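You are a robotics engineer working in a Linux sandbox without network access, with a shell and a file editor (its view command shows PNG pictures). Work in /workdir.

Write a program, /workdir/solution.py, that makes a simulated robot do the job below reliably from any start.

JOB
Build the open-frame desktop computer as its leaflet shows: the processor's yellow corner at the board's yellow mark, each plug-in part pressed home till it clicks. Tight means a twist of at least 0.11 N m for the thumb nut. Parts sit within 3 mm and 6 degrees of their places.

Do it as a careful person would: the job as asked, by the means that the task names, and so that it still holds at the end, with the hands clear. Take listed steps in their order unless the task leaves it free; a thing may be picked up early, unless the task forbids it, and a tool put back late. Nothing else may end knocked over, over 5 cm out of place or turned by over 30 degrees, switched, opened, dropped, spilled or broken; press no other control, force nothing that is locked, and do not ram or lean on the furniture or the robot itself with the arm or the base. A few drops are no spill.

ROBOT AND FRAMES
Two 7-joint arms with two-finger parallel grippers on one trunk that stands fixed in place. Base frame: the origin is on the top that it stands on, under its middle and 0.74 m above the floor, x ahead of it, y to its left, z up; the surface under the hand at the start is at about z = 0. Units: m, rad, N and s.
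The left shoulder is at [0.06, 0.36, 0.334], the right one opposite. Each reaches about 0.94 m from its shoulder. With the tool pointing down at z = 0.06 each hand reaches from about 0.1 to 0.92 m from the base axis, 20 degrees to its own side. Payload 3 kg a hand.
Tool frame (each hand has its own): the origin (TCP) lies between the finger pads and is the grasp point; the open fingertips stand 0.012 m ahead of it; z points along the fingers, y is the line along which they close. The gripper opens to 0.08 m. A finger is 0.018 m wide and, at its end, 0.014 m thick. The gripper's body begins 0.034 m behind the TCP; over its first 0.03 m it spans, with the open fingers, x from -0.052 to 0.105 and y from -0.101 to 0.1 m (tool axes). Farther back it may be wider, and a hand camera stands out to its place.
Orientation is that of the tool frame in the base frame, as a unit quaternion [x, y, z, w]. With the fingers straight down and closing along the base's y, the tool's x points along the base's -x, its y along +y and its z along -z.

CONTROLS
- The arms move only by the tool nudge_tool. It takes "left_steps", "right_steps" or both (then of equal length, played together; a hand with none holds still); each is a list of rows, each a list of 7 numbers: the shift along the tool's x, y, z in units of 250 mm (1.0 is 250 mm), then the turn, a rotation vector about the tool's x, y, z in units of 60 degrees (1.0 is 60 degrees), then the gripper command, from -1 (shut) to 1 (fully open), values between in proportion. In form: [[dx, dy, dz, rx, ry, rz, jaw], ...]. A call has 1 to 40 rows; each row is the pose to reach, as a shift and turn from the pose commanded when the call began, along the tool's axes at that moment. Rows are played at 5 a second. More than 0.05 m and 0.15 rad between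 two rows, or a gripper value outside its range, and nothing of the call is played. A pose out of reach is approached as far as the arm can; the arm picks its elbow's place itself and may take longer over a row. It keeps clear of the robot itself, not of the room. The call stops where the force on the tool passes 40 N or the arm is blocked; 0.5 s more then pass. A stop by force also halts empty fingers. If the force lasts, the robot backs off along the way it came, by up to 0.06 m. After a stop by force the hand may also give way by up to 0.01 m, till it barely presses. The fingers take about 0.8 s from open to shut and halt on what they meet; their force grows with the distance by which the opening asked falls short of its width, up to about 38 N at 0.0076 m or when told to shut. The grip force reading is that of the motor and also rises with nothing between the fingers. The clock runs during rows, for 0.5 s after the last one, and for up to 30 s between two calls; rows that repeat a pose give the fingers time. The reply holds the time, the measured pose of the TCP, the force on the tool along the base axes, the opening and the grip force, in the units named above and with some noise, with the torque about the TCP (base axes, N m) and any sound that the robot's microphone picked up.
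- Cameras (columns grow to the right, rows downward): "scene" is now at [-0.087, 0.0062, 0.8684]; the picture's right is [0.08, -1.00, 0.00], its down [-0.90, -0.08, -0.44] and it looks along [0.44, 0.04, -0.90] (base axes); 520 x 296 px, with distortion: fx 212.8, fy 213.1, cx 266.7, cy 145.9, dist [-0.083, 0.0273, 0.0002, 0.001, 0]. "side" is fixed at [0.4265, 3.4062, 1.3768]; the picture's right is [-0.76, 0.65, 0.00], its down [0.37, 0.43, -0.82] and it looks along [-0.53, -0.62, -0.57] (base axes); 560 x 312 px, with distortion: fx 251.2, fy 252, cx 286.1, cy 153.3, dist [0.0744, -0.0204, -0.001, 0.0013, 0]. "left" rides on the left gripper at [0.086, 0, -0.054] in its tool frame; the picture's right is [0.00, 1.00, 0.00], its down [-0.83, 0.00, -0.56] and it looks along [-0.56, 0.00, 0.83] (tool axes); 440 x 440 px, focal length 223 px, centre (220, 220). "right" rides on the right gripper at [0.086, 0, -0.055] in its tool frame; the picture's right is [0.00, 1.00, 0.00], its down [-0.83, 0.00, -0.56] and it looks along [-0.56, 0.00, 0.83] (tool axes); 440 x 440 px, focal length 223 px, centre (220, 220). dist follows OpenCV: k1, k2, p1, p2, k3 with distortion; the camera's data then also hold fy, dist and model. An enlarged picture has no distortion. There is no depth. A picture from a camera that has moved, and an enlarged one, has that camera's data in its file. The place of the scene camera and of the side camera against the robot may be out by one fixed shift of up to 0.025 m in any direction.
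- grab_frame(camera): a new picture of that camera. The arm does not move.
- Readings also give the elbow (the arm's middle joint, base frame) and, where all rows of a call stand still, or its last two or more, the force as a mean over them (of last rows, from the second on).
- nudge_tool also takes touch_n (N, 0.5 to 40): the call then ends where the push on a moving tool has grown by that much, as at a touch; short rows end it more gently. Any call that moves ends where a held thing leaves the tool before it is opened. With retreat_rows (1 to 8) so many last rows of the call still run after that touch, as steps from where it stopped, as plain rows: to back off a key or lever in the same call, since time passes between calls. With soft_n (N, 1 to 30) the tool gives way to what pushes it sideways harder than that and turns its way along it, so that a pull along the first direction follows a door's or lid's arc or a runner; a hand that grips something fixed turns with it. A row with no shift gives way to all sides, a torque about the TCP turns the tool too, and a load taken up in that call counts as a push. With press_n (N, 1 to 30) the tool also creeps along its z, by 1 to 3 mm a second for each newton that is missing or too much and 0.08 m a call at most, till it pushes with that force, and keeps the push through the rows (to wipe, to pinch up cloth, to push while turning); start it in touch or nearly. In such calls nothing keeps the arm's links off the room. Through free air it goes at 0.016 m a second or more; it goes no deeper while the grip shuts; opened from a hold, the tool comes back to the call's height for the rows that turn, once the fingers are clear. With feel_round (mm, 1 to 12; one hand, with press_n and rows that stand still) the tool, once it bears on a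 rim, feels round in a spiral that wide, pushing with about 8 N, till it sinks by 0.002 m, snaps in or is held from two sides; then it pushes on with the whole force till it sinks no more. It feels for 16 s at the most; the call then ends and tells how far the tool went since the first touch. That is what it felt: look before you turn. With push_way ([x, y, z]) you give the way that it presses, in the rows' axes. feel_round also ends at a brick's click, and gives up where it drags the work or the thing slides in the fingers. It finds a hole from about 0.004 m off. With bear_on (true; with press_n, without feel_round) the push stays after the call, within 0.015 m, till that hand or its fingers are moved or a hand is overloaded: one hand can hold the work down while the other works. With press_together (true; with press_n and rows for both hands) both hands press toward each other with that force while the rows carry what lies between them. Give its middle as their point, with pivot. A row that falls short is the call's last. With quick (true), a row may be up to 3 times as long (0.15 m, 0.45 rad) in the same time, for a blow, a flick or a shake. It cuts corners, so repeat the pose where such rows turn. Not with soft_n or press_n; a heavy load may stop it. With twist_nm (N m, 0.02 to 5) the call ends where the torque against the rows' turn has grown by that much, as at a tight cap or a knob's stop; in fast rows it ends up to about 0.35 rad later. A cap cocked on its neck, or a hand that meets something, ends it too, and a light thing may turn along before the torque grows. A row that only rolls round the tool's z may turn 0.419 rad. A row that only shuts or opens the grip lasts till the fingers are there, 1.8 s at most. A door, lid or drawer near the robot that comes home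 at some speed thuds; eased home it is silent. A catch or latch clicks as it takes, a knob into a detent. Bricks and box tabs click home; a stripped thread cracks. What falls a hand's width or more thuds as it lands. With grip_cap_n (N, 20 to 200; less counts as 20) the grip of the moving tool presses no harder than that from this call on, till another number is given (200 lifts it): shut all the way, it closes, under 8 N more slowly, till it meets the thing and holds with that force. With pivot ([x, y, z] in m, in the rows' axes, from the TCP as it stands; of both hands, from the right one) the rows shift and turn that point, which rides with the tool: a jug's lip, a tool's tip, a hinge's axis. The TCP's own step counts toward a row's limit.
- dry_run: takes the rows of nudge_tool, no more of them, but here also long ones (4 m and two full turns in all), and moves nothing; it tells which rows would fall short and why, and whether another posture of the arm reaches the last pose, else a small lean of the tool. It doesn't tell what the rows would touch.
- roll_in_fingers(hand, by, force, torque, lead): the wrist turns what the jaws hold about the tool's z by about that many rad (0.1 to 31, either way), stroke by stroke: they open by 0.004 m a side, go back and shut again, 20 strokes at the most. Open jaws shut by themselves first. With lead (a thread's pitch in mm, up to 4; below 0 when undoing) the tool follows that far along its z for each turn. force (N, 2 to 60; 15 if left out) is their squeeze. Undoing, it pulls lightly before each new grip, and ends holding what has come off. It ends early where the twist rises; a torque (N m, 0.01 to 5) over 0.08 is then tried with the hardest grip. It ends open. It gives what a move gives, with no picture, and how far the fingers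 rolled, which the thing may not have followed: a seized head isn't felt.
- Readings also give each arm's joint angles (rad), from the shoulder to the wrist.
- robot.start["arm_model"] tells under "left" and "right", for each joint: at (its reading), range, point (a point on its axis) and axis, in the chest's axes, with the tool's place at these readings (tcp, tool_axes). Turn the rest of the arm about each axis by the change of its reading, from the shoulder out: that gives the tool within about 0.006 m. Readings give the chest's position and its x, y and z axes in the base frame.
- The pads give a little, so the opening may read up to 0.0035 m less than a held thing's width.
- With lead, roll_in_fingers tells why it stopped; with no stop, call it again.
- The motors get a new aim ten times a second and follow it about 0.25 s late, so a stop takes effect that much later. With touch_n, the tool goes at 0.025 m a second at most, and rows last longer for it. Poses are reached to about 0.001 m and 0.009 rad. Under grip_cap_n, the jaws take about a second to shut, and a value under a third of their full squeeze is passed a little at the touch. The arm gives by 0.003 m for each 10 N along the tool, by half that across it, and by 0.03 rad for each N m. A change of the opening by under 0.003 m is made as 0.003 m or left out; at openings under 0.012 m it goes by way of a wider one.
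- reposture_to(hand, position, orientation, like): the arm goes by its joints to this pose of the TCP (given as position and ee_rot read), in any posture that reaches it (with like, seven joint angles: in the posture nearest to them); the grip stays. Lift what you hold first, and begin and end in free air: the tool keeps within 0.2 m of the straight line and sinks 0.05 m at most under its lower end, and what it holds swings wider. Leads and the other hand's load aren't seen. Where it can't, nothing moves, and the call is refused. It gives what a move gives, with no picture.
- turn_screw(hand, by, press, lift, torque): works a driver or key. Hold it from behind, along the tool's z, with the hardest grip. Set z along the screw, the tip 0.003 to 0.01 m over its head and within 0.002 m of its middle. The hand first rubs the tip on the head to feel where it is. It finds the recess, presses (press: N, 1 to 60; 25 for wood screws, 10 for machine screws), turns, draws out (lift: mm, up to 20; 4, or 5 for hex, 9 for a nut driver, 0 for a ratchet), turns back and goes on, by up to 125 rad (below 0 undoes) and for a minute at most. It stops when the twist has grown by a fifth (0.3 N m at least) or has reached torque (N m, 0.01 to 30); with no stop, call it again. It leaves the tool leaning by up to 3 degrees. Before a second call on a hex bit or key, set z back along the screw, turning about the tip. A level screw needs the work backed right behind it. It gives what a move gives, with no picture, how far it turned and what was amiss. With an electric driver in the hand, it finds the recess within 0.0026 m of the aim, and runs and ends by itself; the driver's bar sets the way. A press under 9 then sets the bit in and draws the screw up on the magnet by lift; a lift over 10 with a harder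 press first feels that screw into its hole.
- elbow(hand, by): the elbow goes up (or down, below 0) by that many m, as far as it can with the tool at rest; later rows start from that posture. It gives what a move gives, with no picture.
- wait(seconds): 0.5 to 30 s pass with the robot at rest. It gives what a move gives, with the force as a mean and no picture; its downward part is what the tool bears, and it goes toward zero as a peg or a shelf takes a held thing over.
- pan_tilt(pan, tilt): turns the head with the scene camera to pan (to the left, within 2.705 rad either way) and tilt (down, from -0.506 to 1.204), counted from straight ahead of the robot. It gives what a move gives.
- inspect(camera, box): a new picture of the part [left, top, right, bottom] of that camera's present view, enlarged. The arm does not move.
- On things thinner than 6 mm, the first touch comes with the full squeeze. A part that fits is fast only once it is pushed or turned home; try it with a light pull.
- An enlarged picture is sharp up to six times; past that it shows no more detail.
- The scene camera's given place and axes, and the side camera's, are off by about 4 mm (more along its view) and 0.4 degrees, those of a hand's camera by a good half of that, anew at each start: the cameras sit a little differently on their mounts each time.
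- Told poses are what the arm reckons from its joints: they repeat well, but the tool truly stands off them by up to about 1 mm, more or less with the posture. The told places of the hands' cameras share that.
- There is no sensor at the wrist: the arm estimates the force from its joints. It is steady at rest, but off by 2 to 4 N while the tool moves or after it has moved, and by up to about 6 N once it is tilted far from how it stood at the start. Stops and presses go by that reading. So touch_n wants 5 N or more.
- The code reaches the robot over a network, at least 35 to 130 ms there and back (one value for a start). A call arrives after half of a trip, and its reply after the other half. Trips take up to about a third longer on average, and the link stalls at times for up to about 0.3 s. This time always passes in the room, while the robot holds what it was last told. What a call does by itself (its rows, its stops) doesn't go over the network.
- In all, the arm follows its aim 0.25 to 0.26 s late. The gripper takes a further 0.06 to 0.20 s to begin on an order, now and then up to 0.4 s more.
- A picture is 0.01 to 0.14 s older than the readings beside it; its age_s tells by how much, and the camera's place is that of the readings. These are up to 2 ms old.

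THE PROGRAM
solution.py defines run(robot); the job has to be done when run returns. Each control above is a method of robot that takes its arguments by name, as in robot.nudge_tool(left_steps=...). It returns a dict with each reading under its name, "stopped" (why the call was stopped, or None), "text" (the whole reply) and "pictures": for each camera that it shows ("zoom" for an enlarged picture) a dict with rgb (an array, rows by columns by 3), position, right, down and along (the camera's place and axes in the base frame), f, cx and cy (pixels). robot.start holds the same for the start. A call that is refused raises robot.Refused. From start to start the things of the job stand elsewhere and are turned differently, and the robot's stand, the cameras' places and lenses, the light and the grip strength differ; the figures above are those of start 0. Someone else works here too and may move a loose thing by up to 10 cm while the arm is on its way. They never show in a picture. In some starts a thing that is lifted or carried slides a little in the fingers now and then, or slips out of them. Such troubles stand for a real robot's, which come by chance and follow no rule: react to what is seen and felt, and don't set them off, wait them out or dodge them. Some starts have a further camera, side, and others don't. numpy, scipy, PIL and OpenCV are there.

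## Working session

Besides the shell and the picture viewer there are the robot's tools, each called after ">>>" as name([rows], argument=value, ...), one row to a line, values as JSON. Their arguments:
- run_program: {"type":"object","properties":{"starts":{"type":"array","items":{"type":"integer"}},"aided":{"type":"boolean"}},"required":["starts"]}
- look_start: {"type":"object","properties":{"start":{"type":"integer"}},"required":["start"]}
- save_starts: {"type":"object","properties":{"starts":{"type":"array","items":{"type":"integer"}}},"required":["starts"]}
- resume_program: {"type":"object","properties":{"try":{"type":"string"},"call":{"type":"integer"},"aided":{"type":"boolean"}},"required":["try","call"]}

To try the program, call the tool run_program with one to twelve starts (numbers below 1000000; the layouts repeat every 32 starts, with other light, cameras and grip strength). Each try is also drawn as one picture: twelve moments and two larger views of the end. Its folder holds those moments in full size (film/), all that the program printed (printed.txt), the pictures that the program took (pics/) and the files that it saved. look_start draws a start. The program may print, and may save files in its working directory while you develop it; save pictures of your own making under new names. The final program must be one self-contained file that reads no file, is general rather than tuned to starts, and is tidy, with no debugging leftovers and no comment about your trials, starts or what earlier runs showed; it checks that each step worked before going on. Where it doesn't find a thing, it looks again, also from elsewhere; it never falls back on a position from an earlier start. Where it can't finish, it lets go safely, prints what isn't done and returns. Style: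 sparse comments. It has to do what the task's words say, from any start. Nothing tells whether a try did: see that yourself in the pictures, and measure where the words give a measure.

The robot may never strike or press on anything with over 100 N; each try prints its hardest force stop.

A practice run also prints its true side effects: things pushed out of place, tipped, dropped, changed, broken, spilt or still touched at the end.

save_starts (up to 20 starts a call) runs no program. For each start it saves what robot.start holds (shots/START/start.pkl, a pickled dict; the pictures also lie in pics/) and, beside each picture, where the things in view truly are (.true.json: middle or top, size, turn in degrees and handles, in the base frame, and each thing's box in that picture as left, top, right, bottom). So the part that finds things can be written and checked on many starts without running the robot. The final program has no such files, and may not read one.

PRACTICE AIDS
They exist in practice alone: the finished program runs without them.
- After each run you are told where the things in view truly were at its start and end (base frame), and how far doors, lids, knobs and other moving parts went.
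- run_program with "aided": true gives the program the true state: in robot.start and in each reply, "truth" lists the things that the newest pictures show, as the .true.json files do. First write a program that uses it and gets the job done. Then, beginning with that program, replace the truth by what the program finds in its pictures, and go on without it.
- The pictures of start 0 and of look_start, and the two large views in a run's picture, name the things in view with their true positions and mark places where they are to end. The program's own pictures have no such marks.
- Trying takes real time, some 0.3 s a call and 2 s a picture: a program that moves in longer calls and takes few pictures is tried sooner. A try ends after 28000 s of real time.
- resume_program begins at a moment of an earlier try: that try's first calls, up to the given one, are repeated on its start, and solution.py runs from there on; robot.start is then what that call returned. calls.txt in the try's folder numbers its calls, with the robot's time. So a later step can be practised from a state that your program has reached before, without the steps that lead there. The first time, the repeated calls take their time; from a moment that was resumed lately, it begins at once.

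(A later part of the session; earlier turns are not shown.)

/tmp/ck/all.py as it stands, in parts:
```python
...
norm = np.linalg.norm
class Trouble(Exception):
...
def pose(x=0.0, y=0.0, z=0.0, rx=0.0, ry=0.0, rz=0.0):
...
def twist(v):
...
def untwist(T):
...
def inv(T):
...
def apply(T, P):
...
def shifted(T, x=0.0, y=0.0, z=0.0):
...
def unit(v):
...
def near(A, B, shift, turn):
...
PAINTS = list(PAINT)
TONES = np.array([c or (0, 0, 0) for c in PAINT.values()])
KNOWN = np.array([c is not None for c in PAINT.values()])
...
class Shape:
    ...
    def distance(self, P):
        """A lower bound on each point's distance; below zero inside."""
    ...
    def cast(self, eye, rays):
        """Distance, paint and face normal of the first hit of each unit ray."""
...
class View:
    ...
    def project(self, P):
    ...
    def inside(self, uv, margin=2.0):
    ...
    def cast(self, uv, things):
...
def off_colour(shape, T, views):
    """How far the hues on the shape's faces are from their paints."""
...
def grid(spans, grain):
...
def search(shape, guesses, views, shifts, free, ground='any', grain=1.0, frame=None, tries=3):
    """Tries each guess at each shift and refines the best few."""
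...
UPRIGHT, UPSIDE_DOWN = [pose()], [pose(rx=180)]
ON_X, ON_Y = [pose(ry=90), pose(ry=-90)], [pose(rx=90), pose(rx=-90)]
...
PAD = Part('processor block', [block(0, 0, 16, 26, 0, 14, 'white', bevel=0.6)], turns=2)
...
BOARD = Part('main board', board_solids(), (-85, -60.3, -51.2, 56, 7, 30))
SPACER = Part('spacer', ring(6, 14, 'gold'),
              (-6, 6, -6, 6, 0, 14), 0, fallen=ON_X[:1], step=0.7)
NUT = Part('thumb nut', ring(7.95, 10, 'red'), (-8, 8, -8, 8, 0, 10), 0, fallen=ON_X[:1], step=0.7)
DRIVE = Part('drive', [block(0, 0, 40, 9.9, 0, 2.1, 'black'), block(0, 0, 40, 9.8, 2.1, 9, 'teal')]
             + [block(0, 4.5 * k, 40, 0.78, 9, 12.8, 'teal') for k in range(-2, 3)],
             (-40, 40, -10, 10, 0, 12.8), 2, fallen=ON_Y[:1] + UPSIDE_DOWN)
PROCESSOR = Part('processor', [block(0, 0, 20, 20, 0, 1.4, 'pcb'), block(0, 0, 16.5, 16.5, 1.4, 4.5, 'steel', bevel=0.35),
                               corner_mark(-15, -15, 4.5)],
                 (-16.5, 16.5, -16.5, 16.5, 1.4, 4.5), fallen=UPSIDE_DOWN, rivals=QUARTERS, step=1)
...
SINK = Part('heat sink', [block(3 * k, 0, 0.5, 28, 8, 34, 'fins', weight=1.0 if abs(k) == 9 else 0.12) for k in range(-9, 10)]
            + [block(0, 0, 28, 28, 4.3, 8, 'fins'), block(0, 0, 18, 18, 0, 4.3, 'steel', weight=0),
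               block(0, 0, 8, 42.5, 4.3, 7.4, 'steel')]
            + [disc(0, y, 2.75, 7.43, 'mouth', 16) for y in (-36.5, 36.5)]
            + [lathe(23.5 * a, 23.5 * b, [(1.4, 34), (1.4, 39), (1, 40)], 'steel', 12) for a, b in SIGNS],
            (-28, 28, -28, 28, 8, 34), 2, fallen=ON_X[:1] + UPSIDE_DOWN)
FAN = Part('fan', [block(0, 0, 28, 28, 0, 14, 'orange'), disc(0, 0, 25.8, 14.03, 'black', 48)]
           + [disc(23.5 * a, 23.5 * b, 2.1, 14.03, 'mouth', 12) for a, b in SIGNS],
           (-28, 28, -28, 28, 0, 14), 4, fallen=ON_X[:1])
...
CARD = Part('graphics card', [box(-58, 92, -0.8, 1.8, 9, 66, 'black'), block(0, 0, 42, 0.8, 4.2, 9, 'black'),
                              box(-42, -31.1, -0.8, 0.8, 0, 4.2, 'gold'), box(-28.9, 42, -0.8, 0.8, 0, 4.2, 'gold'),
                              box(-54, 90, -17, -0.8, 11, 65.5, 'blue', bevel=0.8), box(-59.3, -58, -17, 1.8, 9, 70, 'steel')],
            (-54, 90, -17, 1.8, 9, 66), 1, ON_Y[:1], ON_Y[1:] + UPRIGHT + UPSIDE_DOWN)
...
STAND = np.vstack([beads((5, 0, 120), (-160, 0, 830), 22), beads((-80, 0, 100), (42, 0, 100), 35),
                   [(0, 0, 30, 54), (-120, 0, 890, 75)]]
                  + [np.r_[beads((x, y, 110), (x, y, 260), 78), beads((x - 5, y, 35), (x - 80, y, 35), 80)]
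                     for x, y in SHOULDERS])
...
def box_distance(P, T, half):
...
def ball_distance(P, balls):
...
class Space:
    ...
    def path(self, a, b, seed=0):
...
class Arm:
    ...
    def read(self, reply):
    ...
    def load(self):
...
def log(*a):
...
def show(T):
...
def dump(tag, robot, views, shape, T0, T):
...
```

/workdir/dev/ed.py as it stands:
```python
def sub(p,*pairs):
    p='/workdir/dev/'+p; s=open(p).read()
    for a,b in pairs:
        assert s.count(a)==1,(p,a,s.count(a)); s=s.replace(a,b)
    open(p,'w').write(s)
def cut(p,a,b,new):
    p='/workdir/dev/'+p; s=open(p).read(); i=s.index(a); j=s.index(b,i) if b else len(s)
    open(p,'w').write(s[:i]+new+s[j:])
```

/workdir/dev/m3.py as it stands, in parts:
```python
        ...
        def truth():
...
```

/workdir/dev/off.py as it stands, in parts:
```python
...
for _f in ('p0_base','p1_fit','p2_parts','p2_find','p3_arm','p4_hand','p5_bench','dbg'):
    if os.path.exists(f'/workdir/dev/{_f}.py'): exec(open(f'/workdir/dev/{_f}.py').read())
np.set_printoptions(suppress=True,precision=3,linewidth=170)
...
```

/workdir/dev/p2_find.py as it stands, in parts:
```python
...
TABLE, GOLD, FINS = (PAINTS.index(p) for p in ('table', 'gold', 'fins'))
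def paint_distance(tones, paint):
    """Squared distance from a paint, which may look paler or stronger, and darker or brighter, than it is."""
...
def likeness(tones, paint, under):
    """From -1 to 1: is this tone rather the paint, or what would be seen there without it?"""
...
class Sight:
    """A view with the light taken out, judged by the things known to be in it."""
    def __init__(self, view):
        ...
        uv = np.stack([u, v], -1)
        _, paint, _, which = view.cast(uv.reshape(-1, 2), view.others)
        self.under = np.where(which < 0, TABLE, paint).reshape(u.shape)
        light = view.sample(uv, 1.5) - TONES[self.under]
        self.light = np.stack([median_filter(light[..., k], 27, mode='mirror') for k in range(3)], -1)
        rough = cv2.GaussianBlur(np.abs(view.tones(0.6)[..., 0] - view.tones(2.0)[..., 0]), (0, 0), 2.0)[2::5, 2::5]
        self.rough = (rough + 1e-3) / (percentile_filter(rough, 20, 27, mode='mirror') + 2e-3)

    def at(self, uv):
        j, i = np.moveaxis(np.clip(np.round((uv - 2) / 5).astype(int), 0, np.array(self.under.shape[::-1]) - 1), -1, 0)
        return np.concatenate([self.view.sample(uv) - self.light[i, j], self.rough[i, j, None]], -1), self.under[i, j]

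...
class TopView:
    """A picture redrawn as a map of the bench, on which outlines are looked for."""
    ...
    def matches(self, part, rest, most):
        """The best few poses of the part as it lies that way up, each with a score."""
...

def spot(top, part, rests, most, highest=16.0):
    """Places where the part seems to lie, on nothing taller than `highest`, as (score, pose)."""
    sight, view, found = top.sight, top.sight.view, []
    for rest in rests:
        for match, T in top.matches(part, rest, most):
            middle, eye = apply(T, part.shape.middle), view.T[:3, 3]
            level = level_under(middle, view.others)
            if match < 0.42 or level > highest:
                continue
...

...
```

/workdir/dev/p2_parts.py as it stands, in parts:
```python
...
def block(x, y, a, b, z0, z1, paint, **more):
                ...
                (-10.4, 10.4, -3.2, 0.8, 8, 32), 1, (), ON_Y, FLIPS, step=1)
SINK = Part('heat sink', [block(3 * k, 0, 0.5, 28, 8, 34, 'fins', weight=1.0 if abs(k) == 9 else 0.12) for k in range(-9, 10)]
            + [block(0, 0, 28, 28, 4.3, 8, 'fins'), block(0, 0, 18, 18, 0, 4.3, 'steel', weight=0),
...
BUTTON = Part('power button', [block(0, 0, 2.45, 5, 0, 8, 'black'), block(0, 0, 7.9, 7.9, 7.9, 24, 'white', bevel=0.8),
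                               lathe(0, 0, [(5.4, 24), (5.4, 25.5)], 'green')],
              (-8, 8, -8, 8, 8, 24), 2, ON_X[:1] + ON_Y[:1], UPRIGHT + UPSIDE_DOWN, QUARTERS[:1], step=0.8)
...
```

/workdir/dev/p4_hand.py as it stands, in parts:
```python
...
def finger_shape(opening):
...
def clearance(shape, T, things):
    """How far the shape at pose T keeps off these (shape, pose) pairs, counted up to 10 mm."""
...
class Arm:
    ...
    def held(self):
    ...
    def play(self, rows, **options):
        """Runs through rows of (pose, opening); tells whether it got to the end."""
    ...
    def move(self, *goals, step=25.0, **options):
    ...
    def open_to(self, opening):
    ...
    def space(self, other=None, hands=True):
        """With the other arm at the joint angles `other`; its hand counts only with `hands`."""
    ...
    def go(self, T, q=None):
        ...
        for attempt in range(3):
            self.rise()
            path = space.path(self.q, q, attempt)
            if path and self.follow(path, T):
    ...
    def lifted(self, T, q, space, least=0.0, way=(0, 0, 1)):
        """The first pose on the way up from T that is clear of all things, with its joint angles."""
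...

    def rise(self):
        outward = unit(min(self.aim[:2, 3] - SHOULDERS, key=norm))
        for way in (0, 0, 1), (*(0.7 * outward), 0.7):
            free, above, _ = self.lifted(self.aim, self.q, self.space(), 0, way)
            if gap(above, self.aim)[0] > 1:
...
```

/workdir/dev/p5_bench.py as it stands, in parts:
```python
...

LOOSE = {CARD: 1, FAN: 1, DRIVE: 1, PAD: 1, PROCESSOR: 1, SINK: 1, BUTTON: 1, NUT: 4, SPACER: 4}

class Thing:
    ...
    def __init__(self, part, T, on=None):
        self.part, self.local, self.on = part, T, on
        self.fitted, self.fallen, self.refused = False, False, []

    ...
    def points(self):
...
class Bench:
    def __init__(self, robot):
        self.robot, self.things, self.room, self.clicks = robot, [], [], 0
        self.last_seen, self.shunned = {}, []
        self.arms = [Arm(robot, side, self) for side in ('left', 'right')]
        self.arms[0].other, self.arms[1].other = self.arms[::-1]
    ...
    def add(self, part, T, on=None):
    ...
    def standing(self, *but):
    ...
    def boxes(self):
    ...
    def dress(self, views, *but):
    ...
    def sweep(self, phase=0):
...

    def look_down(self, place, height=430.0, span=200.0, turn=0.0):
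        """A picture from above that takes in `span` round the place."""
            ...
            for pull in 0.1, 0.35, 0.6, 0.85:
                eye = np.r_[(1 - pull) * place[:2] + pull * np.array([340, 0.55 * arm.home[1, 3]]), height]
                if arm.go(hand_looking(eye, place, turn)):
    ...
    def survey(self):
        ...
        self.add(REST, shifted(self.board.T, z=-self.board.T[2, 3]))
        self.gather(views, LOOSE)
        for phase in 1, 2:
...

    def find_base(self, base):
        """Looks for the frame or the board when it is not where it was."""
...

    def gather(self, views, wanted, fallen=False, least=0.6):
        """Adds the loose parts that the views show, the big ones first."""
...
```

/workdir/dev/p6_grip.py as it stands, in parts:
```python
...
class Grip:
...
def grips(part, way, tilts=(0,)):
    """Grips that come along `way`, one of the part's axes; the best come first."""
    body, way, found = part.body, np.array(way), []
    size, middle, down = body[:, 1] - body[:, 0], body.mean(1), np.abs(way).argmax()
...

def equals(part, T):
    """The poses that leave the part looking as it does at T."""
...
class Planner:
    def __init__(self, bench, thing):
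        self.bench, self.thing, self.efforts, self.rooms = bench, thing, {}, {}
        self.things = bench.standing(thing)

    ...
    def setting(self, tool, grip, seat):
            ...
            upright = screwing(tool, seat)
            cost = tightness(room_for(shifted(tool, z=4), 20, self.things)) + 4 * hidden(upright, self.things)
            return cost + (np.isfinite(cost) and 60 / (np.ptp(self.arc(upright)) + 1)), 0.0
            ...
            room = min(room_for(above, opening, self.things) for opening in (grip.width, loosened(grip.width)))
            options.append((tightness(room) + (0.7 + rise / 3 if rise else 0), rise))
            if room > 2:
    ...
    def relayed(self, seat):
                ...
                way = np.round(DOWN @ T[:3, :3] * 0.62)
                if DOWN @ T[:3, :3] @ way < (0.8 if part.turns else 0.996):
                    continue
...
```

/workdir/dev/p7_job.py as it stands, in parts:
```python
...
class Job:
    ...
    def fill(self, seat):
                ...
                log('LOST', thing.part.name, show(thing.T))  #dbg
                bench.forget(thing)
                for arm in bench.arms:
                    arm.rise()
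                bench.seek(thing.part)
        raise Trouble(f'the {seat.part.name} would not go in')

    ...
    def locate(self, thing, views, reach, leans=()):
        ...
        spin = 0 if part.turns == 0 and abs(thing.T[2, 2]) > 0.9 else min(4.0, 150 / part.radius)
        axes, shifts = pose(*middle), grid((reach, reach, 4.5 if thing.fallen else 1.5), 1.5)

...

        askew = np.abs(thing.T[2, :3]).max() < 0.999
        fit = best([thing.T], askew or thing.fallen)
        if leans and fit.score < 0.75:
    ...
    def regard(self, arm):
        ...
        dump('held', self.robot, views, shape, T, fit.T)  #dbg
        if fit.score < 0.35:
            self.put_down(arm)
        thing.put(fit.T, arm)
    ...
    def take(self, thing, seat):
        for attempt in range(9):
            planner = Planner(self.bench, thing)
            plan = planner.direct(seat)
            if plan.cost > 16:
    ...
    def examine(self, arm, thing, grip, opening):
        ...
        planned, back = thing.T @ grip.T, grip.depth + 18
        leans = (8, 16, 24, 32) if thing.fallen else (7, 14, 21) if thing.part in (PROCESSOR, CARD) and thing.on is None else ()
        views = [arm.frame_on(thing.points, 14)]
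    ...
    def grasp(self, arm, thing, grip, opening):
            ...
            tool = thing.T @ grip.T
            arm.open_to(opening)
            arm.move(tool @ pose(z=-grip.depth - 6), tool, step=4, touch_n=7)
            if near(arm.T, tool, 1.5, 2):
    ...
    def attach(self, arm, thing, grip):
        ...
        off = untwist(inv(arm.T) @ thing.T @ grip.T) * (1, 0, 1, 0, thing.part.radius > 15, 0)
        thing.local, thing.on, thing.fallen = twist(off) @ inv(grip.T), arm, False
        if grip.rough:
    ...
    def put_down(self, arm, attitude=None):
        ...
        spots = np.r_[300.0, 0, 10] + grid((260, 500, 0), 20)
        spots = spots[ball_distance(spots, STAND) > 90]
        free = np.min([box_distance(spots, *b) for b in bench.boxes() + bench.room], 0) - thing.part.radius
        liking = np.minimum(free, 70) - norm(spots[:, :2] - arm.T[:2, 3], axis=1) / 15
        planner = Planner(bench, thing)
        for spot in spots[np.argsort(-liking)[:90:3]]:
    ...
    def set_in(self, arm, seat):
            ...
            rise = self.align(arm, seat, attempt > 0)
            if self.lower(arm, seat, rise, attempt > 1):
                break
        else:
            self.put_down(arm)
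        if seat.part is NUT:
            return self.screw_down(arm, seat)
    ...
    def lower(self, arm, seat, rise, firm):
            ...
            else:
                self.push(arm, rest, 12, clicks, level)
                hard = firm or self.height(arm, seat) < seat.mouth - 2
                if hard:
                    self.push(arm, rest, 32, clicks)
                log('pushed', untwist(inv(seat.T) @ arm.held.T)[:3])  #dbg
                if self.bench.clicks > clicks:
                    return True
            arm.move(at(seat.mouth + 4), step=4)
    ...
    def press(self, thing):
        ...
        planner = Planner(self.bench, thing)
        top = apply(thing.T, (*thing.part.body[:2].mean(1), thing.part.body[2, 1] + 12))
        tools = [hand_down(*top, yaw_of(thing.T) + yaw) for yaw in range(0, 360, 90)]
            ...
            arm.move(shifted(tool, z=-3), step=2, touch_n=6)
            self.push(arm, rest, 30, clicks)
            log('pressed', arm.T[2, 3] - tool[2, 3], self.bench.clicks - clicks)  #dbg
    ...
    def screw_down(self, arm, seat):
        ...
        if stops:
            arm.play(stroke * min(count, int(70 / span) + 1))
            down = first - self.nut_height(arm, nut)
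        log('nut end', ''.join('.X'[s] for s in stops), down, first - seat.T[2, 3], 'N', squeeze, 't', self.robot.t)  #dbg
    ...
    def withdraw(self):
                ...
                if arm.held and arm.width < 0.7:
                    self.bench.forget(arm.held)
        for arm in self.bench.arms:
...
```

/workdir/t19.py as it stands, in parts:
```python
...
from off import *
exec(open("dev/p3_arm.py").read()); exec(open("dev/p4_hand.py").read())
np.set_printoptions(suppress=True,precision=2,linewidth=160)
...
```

```bash
cd /workdir
cat > /tmp/e.py <<'E'
import sys; sys.path.insert(0,'/workdir/dev')
from ed import *
sub('p2_parts.py',("[block(3 * k, 0, 0.5, 28, 8, 34, 'fins', weight=1.0 if abs(k) == 9 else 0.12) for k in range(-9, 10)]","[block(3.06 * k, 0, 0.55, 28, 8, 34, 'fins', weight=1.0 if abs(k) == 9 else 0.25) for k in range(-9, 10)]"))
cut('p6_grip.py',"    body, way, found = part.body","def equals(",'''    way, found = np.array(way), []
    down = np.abs(way).argmax()
    for across, sign, whole in itertools.product({0, 1, 2} - {down}, (1, -1), (False, True)):
        body = part.body.copy()
        if whole:
            body[across] = part.shape.points[:, across].min(), part.shape.points[:, across].max()
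        size, middle = body[:, 1] - body[:, 0], body.mean(1)
        repeated = down == 2 and (part.turns != 1 and sign < 0 or part.turns in (0, 4) and across == 0)
        repeated |= whole and (way[2] < 0 or np.abs(body - part.body).max() < 2)
        if size[across] > 68 or repeated or (part is BUTTON and across == 2):
            continue
        T = np.eye(4)
        T[:3, 1], T[:3, 2] = sign * np.eye(3)[across], way
        T[:3, 0] = np.cross(T[:3, 1], T[:3, 2])
        length = size[3 - down - across]
        depths = {min(d, size[down] - 0.3) for d in (3.3, 4.5, 5.5, 6.5, 8, 11, 14, 18, 22)}
        offsets = np.linspace(-1, 1, 11) * max(length / 2 - 9, length / 2 + 4 if length < 45 else 0)
        if part.turns == 0 and across != 2:
            depths, offsets = (depths, [0]) if down == 2 else ([size[down] - 0.3], offsets)
        pads = [grid((8, 0, 9), 1) + (0, side * (size[across] / 2 - 0.8), 3) for side in (-1, 1)]
        for depth, offset, tilt in itertools.product(depths, offsets, tilts):
            G = T.copy()
            G[:3, 3] = middle + way * (depth - size[down] / 2) + offset * T[:3, 0]
            overlap = min(18, length, length / 2 + 9 - abs(offset))
            cost = 16 / depth + 3 * (1 - overlap / min(18, length)) + abs(offset) / 20 + abs(tilt) / 12 + size[across] / 100
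            G = G @ pose(ry=tilt) @ pose(z=-12)
            if (clearance(finger_shape(round(size[across]) + 2), G, [(part.shape, pose())]) > 0
                    and (not whole or all(part.shape.distance(apply(G, pad)).min() < 0 for pad in pads))):
                found.append(Grip(G, size[across], depth, cost + whole))
    return sorted(found, key=lambda grip: grip.cost)


''')
sub('p6_grip.py',
("""    def __init__(self, bench, thing):
        self.bench, self.thing, self.efforts, self.rooms = bench, thing, {}, {}
""","""    \"\"\"Weighs grips on one thing; `slack` is how much tighter than planned a seat may turn out.\"\"\"

    def __init__(self, bench, thing, slack=0.0):
        self.bench, self.thing, self.slack, self.efforts, self.rooms = bench, thing, slack, {}, {}
"""),
("cost = tightness(room_for(shifted(tool, z=4), 20, self.things)) + 4","cost = tightness(room_for(shifted(tool, z=4), 20, self.things) + self.slack) + 4"),
("options.append((tightness(room) + (0.7 + rise / 3 if rise else 0), rise))","options.append((tightness(room if room > 0.3 else min(0.3, room + self.slack)) + (0.7 + rise / 3 if rise else 0), rise))"),
("(0.8 if part.turns else 0.996)","(0.8 if part.turns else 0.99)"))
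sub('p4_hand.py',
("            self.rise()\n            path","            self.rise(40 * attempt)\n            path"),
("    def rise(self):","    def rise(self, least=0.0):"),
("self.lifted(self.aim, self.q, self.space(), 0, way)","self.lifted(self.aim, self.q, self.space(), least, way)"))
sub('p7_job.py',
("""            planner = Planner(self.bench, thing)
            _, rise, tool""","""            planner = Planner(self.bench, thing, 2.0)
            _, rise, tool"""),
("""                self.push(arm, rest, 12, clicks, level)
                hard = firm or self.height(arm, seat) < seat.mouth - 2
                if hard:
                    self.push(arm, rest, 32, clicks)
                log('pushed', untwist(inv(seat.T) @ arm.held.T)[:3])  #dbg
                if self.bench.clicks > clicks:
""","""                inside = self.height(arm, seat) < seat.mouth - 2.5
                self.push(arm, rest, 12, clicks, level)
                hard = firm or self.height(arm, seat) < seat.mouth - 2
                if hard:
                    self.push(arm, rest, 24 if inside else 32, clicks)
                log('pushed', untwist(inv(seat.T) @ arm.held.T)[:3])  #dbg
                if self.bench.clicks > clicks or inside:
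"""),
("(*thing.part.body[:2].mean(1), thing.part.body[2, 1] + 12)","(0, 0, thing.part.body[2, 1] + 12)"),
("self.push(arm, rest, 30, clicks)","self.push(arm, rest, 33, clicks)"),
("""            if self.lower(arm, seat, rise, attempt > 1):
                break
        else:
            self.put_down(arm)
""","""            if self.lower(arm, seat, rise, attempt > 1):
                break
        else:
            self.put_down(arm)
"""),
("""            arm.play(stroke * min(count, int(70 / span) + 1))
""","""            for _ in range(int(300 / (count * span)) + 1):
                arm.play(stroke * count)
"""),
("""        spots = spots[ball_distance(spots, STAND) > 90]
        free = np.min([box_distance(spots, *b) for b in bench.boxes() + bench.room], 0) - thing.part.radius
        liking = np.minimum(free, 70) - norm(spots[:, :2] - arm.T[:2, 3], axis=1) / 15
""","""        free = np.min([box_distance(spots, *b) for b in bench.boxes() + bench.room] + [ball_distance(spots, STAND) - 100], 0)
        liking = np.minimum(free - thing.part.radius, 70) - norm(spots[:, :2] - arm.T[:2, 3], axis=1) / 15
"""),
("        if fit.score < 0.35:\n            self.put_down(arm)","        if fit.score < 0.28:\n            self.put_down(arm)"),
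("""                arm.open_to(opening)
            log('MISSED'""","""                if arm.width < 0.7:
                    arm.open_to(opening)
                    arm.move(arm.aim @ pose(z=-grip.depth - 18), step=8)
                    raise Lost
                arm.open_to(opening)
            log('MISSED'"""))
E
python3 /tmp/e.py; grep -n "def survey" -A3 dev/p5_bench.py | head -3; sed -n 1,30p t13.py; sed -n '/^def survey/,/^def /p' dev/off.py dev/dbg.py
```

```text
144:    def survey(self):
145-        views = self.dress(self.look_down(self.frame.middle), self.frame)
146-        fit = search(FRAME.shape, [self.frame.T], views, grid((39, 39, 0), 3), (5, 5, 0.1, 0.05, 0.05, 2), 'table', 3)
import pickle,numpy as np
np.set_printoptions(suppress=True,precision=2,linewidth=170)
D=pickle.load(open('v/det0.pk','rb'))+pickle.load(open('v/det8.pk','rb'))
f=lambda a:'s%d v%d %.2f d%.0f (%.0f,%.0f,%.0f)'%tuple(a)
for n in dict.fromkeys(d[2] for d in D):
    A=np.array([d[:2]+d[3:] for d in D if d[2]==n]); tot=A[:,2]
    ok=(A[:,3]>=0)&(A[:,3]<10); bad=A[:,3]>30
    best={}
    for a,t in zip(A[ok],tot[ok]):
        k=[k for k in best if k[0]==a[0] and np.hypot(k[1]-a[4],k[2]-a[5])<14]; k=k[0] if k else (a[0],a[4],a[5])
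        if k not in best or t>best[k][0]: best[k]=(t,a)
    print('==',n,len(best),'found; unknown truth in',sorted(set(A[A[:,3]<0,0].astype(int).tolist())))
    print('  low ',' | '.join(f(a) for t,a in sorted(best.values(),key=lambda x:x[0])[:4]))
    print('  fake',' | '.join(f(A[i]) for i in np.argsort(-tot*bad)[:4]))
def survey(s):
    d=(glob.glob(f'/workdir/runs/00[89]_start{s}')+glob.glob(f'/workdir/runs/*_start{s}'))[0]
    f=sorted(glob.glob(d+'/pics/*_zoom.png')); T={}
    for l in json.load(open(d+'/truth.json')):
        for t in (l or []): T[(t['name'],tuple(t['centre']))]=t
    return [load(a) for a in f],list(T.values()),d
def pics(run):
```

```bash
cd /workdir && cat > dev/p2_stray.py <<'E'
# ---------------------------------------------------------------- finding a part that may lie any way up

class Relief:
    """The heights of the known things, on a grid over the bench."""
    GRAIN = 2.0

    def __init__(self, things, bounds):
        self.origin = bounds[0]
        x, y = np.meshgrid(*(np.arange(a, b, self.GRAIN) for a, b in bounds.T), indexing='ij')
        self.points = np.stack([x, y, 0 * x], -1)
        for shape, T in things:
            corners = apply(T, shape.points)[:, :2]
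            under = ((self.points[..., :2] > corners.min(0)) & (self.points[..., :2] < corners.max(0))).all(-1)
            eye = np.r_[corners.mean(0), 1e5]
            rays = unit(self.points[under] * (1, 1, 0) - eye)
            far = shape.cast(apply(inv(T), eye), rays @ T[:3, :3])[0]
            self.points[under, 2] = np.maximum(self.points[under, 2], eye[2] + rays[:, 2] * far)
        self.heights = cv2.erode(self.points[..., 2].astype(np.float32), np.ones((3, 3)))

    def gap(self, P):
        """How far each set of points could sink."""
        i, j = np.moveaxis(np.round((P[..., :2] - self.origin) / self.GRAIN).astype(int), -1, 0)
        return (P[..., 2] - self.heights[i.clip(0, len(self.heights) - 1), j.clip(0, self.heights.shape[1] - 1)]).min(-1)


@functools.lru_cache(None)
def skin(part):
    """Points spread over the part, from its middle, with their paints and their normals scaled by area."""
    half, rows = part.shape.half, []
    counts = np.ceil(2 * half / np.sqrt(half @ np.roll(half, 1) / 28)).astype(int).clip(2)
    for axis, side in itertools.product(range(3), (-1, 1)):
        cuts = [(2 * np.arange(n) + 1 - n) / n * h if k != axis else [0] for k, (n, h) in enumerate(zip(counts, half))]
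        way, cell = side * np.eye(3)[axis], np.delete(2 * half / counts, axis).prod()
        rays = unit(np.array(list(itertools.product(*cuts))) - 1e5 * way)
        far, paint, _ = part.shape.cast(part.shape.middle + 1e5 * way, rays)
        rows += [np.r_[1e5 * way + d * ray, cell * way, p] for d, ray, p in zip(far, rays, paint) if np.isfinite(d)]
    rows = np.array(rows, np.float32)
    return rows[:, :3], rows[:, 3:6], rows[:, 6].astype(int)


class Trace:
    """Where in a view each of a part's paints shows better than the known things explain."""

    def __init__(self, view, part):
        sight, self.view = Sight(view), view
        uv = np.stack(np.meshgrid(*(np.arange(0, n, 2.0) for n in view.size)), -1)
        tones, under = sight.at(uv)
        under = np.where(KNOWN[under], under, PAINTS.index('black'))
        other = np.min([np.where(cv2.dilate(np.uint8(under == p), np.ones((5, 5))), paint_distance(tones, p), 6)
                        for p in np.unique(under)], 0)
        self.far = sight.far[sight.cell(uv)]
        self.maps = np.zeros((len(PAINTS), *under.shape), np.float32)
        for p in np.unique(part.shape.paint[KNOWN[part.shape.paint]]):
            self.maps[p] = likeness(tones, p, under) if p == FINS else np.clip((other - paint_distance(tones, p)) / 4, -1, 1)
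            self.maps[p] *= 1.0 if p == FINS else min(1.0, 0.4 + norm(TONES[p, 1:]))

    def cells(self, P):
        """The points' places in the maps, and whether they are in sight."""
        uv = self.view.project(P)
        j, i = np.moveaxis((uv / 2 + 0.5).astype(int).clip(0, np.array(self.far.shape[::-1]) - 1), -1, 0)
        return i, j, self.view.inside(uv) & (norm(P - self.view.T[:3, 3], axis=-1) < self.far[i, j] + 6)


def traces_on(relief, traces, part):
    """The places where the part's paints show most."""
    P = relief.points + (0, 0, 1.5 * part.shape.half.min())
    total, count = np.zeros(P.shape[:2]), 0.7
    for trace in traces:
        i, j, seen = trace.cells(P)
        total, count = total + seen * trace.maps.max(0)[i, j], count + seen
    size = int(np.sort(part.shape.half)[1] / relief.GRAIN) * 2 + 1
    heat = cv2.GaussianBlur(total / count * (P[..., 2] < 110), (0, 0), size / 3)
    tops = np.argwhere(heat >= cv2.dilate(heat, np.ones((2 * size + 1, 2 * size + 1))))
    return [P[i, j] for i, j in sorted(tops, key=lambda ij: -heat[ij[0], ij[1]])[:6] if heat[i, j] > 0.25 * heat.max()]


def settle(relief, traces, part, place, reach, count=1500):
    """Lets many poses round the place compete; gives the best as (score, pose)."""
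    points, normals, paints = skin(part)
    traces = [trace for trace in traces if trace.cells(place + (0, 0, 20))[2]][:4]
    rng, lying = np.random.default_rng(0), Rotation.from_matrix([T[:3, :3] for T in UPRIGHT + UPSIDE_DOWN + ON_X + ON_Y])
    whole = np.abs(normals).sum() / 6 * max(1, len(traces))

    def judged(turns, spots):
        R = turns.as_matrix().astype(np.float32)
        P = points @ R.transpose(0, 2, 1) + spots[:, None] * (1, 1, 0)
        middles = np.c_[spots[:, :2], spots[:, 2] - relief.gap(P)]
        P[..., 2] += middles[:, 2:]
        scores = -0.006 * np.abs(spots[:, 2]) - 0.03 * (1 - np.abs(R[:, 2]).max(1)) ** 0.5
        for trace in traces:
            i, j, seen = trace.cells(P)
            area = np.maximum(0, (unit(trace.view.T[:3, 3] - middles)[:, None] @ R)[:, 0] @ normals.T)
            scores += (seen * area * trace.maps[paints, i, j]).sum(1) / whole
        return scores, middles

    turns = Rotation.from_rotvec(np.outer(rng.uniform(0, 7, 3 * count), (0, 0, 1))) * lying[rng.integers(6, size=3 * count)]
    turns = Rotation.from_rotvec(rng.normal(size=(3 * count, 3)) * rng.choice((0, 0.3), (3 * count, 1))) * turns
    spots = np.r_[place[:2], 0] + rng.normal(size=(3 * count, 3)) * (reach / 2, reach / 2, 0)
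    for spread in 0.2 * 0.72 ** np.arange(8):
        scores, _ = judged(turns, spots)
        ups = (turns.as_matrix()[:, 2] @ lying.as_matrix()[:, 2].T).argmax(1)
        best = np.concatenate([ids[np.argsort(-scores[ids])[:int(100 * spread) + 2]] for ids in map(np.flatnonzero, ups == np.c_[:6])])
        heirs, noise = np.resize(best, count), rng.normal(size=(count, 6)) * spread * (np.c_[:count] >= len(best))
        noise *= rng.random((count, 6)) < 0.6
        turns = Rotation.from_rotvec(noise[:, :3] * min(2, 35 / part.radius + 0.4)) * turns[heirs]
        spots = spots[heirs] + noise[:, 3:] * (20 + part.radius / 4)
    turns, spots = turns[:len(best)], spots[:len(best)]
    (scores, middles), found = judged(turns, spots), []
    for k in np.argsort(-scores):
        T = pose(*middles[k]) @ twist(np.r_[0, 0, 0, turns[k].as_rotvec(degrees=True)]) @ pose(*-part.shape.middle)
        if all(T[2, :3] @ other[2, :3] < 0.9 for _, other in found):
            found.append((scores[k], T))
    return found


def flattened(relief, part, T):
    """The pose next to T in which the part lies level on what is under it."""
    middle, up = apply(T, part.shape.middle), np.eye(3)[np.abs(T[2, :3]).argmax()] * np.sign(T[2, :3])
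    if part.turns == 0 and abs(T[2, 2]) < 0.7:
        up = unit(T[2, :3] * (1, 1, 0))
    turn = Rotation.align_vectors([(0, 0, 1)], [T[:3, :3] @ up])[0].as_rotvec(degrees=True)
    T = pose(*middle) @ twist(np.r_[0, 0, 0, turn]) @ pose(*-middle) @ T
    return shifted(T, z=-relief.gap(apply(T, np.vstack([part.shape.points, part.shape.middle + skin(part)[0]]))))


def pin_down(relief, views, part, place):
    """The part's pose from close views of the place, with a score."""
    found, options = settle(relief, [Trace(view, part) for view in views], part, place, 6 + part.radius / 3), []
    for score, guess in found[:4]:
        for T in [guess] + [guess @ turn for turn in part.rivals if (guess @ turn)[2, :3] @ guess[2, :3] > 0.7]:
            axes, spin = pose(*apply(T, part.shape.middle)), 5.0
            for start, free, bonus in (T, (3, 3, 3, 6, 6, spin), 0), (flattened(relief, part, T), (3, 3, 0.4, 0, 0, spin), 0.06):
                if score > 0.5 * found[0][0] and near(start @ pose(*part.shape.middle), T @ pose(*part.shape.middle), 7, 25):
                    fit = search(part.shape, [start], views, grid((3, 3, 0), 1.5), free, 'table', 1.6, axes)
                    options.append((fit.score + bonus + 0.5 * score - 0.3 * off_colour(part.shape, fit.T, views), fit.T))
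                    log('    option', score, fit.score, options[-1][0], bonus, show(fit.T))  #dbg
    return max(options, key=lambda option: option[0], default=(0, None))


E
cat > /tmp/e.py <<'E'
import sys; sys.path.insert(0,'/workdir/dev')
from ed import *
sub('p2_find.py',
("""        _, paint, _, which = view.cast(uv.reshape(-1, 2), view.others)
        self.under = np.where(which < 0, TABLE, paint).reshape(u.shape)
""","""        far, paint, _, which = view.cast(uv.reshape(-1, 2), view.others)
        self.far, self.under = far.reshape(u.shape), np.where(which < 0, TABLE, paint).reshape(u.shape)
"""),
("""        rough = cv2.Gaussian""","""        cast = np.median(light[..., 1:], (0, 1))
        self.light[..., 1:] = self.light[..., 1:].clip(cast - 0.15, cast + 0.15)
        rough = cv2.Gaussian"""),
("""    def at(self, uv):
        j, i = np.moveaxis(np.clip(np.round((uv - 2) / 5).astype(int), 0, np.array(self.under.shape[::-1]) - 1), -1, 0)
""","""    def cell(self, uv):
        j, i = np.moveaxis(np.clip(np.round((uv - 2) / 5).astype(int), 0, np.array(self.under.shape[::-1]) - 1), -1, 0)
        return i, j

    def at(self, uv):
        i, j = self.cell(uv)
"""),
('''def spot(top, part, rests, most, highest=16.0):
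    """Places where the part seems to lie, on nothing taller than `highest`, as (score, pose)."""
    sight, view, found = top.sight, top.sight.view, []
    for rest in rests:
        for match, T in top.matches(part, rest, most):''','''def spot(top, part):
    """Places where the part seems to lie as it was laid out, as (score, pose)."""
    sight, view, found = top.sight, top.sight.view, []
    for rest in part.rests:
        for match, T in top.matches(part, rest, 4 if part.turns else 8):'''),
("level > highest","level > 16"))
cut('p5_bench.py',"        self.gather(views, LOOSE)","    def find_base(",'''        leads = {part: [] for part in LOOSE}
        for phase, share in enumerate((0.82, 0.78, 0.66)):
            if self.missing():
                self.gather(self.sweep(phase) if phase else views, leads, share)

    def missing(self):
        return [part for part, (count, _) in LOOSE.items() if sum(thing.part is part for thing in self.things) < count]

    def gather(self, views, leads, share):
        """Adds the loose parts that show with that share of their usual score, the big ones first."""
        tops = [TopView(Sight(view), 2, self.bounds) for view in self.dress(views)]
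        for part in self.missing():
            leads[part] += [lead for top in tops for lead in spot(top, part)]
            for score, T in sorted(leads[part], key=lambda lead: -lead[0]):
                if score > share * LOOSE[part][1] and part in self.missing() and self.vacant(part, apply(T, part.shape.middle)):
                    self.add(part, T)
                    log('found', part.name, round(score, 2), show(T))  #dbg

    def vacant(self, part, middle):
        for thing in self.things:
            if thing.part.body is not None and thing.part is not BOARD or thing.part is PAD and part is not PROCESSOR:
                above = apply(inv(thing.T), (*middle[:2], thing.middle[2]))
                if (np.abs(above - thing.part.shape.middle) < thing.part.shape.half + 3).all():
                    return False
        return not self.on_leaflet(middle)

    def on_leaflet(self, place):
        return place[0] > self.leaflet.T[0, 3] - 2 and abs(place[1] - self.leaflet.T[1, 3]) < 212

    # ---- looking again

    def look_round(self, place, span):
        height = place[2] + np.clip(1.5 * span, 230, 430)
        return self.dress([view for turn in (0, 120, 240)
                           for view in self.look_down(place, height, span, 0, 0.4 * height * pose(rz=turn + 60)[:2, 0])])

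    def seek(self, part, place=None):
        """Looks for a part that is missing: round the place where it was last, then all over the bench."""
        relief, tried = Relief(self.standing(), self.bounds), []
        for look in range(0 if place is not None else 2, 5):
            views = self.look_round(np.r_[place[:2], 20], (170, 290)[look]) if look < 2 else self.dress(self.sweep(look - 1))
            traces = [Trace(view, part) for view in views]
            dump('seek', self.robot, views, part.shape, pose(), pose())  #dbg
            leads = [settle(relief, traces, part, spot, part.radius / 2 + 8, 400)[0]
                     for spot in traces_on(relief, traces, part) if not self.on_leaflet(spot)]
            leads.sort(key=lambda lead: -lead[0])
            log('leads', part.name, *[np.r_[10 * score, apply(T, part.shape.middle)] for score, T in leads])  #dbg
            for score, T in leads[:3]:
                middle = apply(T, part.shape.middle)
                if score > max(0.1, 0.5 * leads[0][0]) and all(norm(middle - other) > 15 for _, _, other in tried):
                    views = self.look_round(middle, part.radius + 55)
                    tried.append((*pin_down(relief, views, part, middle), middle))
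                    dump('pin', self.robot, views, part.shape, T, T if tried[-1][1] is None else tried[-1][1])  #dbg
                    if tried[-1][0] > 0.75:
                        break
            score, T, _ = max(tried, key=lambda option: option[0], default=(0, None, None))
            if score > 0.75 - 0.08 * look:
                log('FOUND', part.name, score, show(T), apply(T, part.shape.middle))  #dbg
                return self.add(part, T)
        raise Trouble(f'the {part.name} was not found')

''')
cut('p5_bench.py',"    def gather(self, views, wanted",None,'')
sub('p5_bench.py',
("LOOSE = {CARD: 1, FAN: 1, DRIVE: 1, PAD: 1, PROCESSOR: 1, SINK: 1, BUTTON: 1, NUT: 4, SPACER: 4}",
"""# How many there are of each loose part, and the score with which one usually shows.
LOOSE = {CARD: (1, 0.8), FAN: (1, 0.9), DRIVE: (1, 1.0), PAD: (1, 0.8), PROCESSOR: (1, 1.05), SINK: (1, 0.95),
         BUTTON: (1, 0.8), NUT: (4, 1.15), SPACER: (4, 1.15)}"""),
("self.fitted, self.fallen, self.refused = False, False, []","self.fitted, self.refused = False, []"),
("        self.last_seen, self.shunned = {}, []\n",""),
("span=200.0, turn=0.0):","span=200.0, turn=0.0, aside=(0, 0)):"),
("eye = np.r_[(1 - pull) * place[:2] + pull * np.array([340, 0.55 * arm.home[1, 3]]), height]","eye = np.r_[(1 - pull) * place[:2] + pull * np.array([340, 0.55 * arm.home[1, 3]]) + aside, height]"))
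s=open('/workdir/dev/p5_bench.py').read().rstrip()+'\n\n\n'; open('/workdir/dev/p5_bench.py','w').write(s)
sub('p7_job.py',
("""                bench.forget(thing)
                for arm in bench.arms:
                    arm.rise()
                bench.seek(thing.part)
""","""                bench.things.remove(thing)
                place = thing.middle
                for arm in bench.arms:
                    arm.rise()
                bench.seek(thing.part, place)
"""),
("grid((reach, reach, 4.5 if thing.fallen else 1.5), 1.5)","grid((reach, reach, 1.5), 1.5)"),
("fit = best([thing.T], askew or thing.fallen)","fit = best([thing.T], askew)"),
("askew = np.abs(thing.T[2, :3]).max() < 0.999","askew = np.abs(thing.T[2, :3]).max() < 0.999 and (part.turns or abs(thing.T[2, 2]) > 0.04)"),
("leans = (8, 16, 24, 32) if thing.fallen else (7, 14, 21) if thing.part in (PROCESSOR, CARD) and thing.on is None else ()","leans = (7, 14, 21) if thing.part in (PROCESSOR, CARD) and thing.on is None else ()"),
("thing.local, thing.on, thing.fallen = twist(off) @ inv(grip.T), arm, False","thing.local, thing.on = twist(off) @ inv(grip.T), arm"),
("self.bench.forget(arm.held)","self.bench.things.remove(arm.held)"))
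E
python3 /tmp/e.py; grep -n "fallen" dev/p*.py | cut -c1-120; python3 - <<'E'
import json
for l in json.load(open('/workdir/runs/008_start6/truth.json')):
    for t in l or []:
        if 'proc' in t['name']: print(t); break
    else: continue
    break
E
```

```text
dev/p2_parts.py:13:    """`body`: the box to grip; `turns`: its symmetry about z (0 if round); `rests`, `fallen`: how it
dev/p2_parts.py:16:    def __init__(self, name, solids, body=None, turns=1, rests=UPRIGHT, fallen=(), rivals=(), step=1.
dev/p2_parts.py:19:        self.rests, self.fallen = list(rests), list(fallen)
dev/p2_parts.py:95:              (-6, 6, -6, 6, 0, 14), 0, fallen=ON_X[:1], step=0.7)
dev/p2_parts.py:96:NUT = Part('thumb nut', ring(7.95, 10, 'red'), (-8, 8, -8, 8, 0, 10), 0, fallen=ON_X[:1], step=0.7)
dev/p2_parts.py:99:             (-40, 40, -10, 10, 0, 12.8), 2, fallen=ON_Y[:1] + UPSIDE_DOWN)
dev/p2_parts.py:102:                 (-16.5, 16.5, -16.5, 16.5, 1.4, 4.5), fallen=UPSIDE_DOWN, rivals=QUARTERS, step=1)
dev/p2_parts.py:112:            (-28, 28, -28, 28, 8, 34), 2, fallen=ON_X[:1] + UPSIDE_DOWN)
dev/p2_parts.py:115:           (-28, 28, -28, 28, 0, 14), 4, fallen=ON_X[:1])
{'name': 'processor', 'centre': [0.517, 0.105, 0.01], 'size': [0.04, 0.04, 0.005], 'yaw': 31.0, 'tilt': 18, 'foot_top_z': [0.0, 0.019]}
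```

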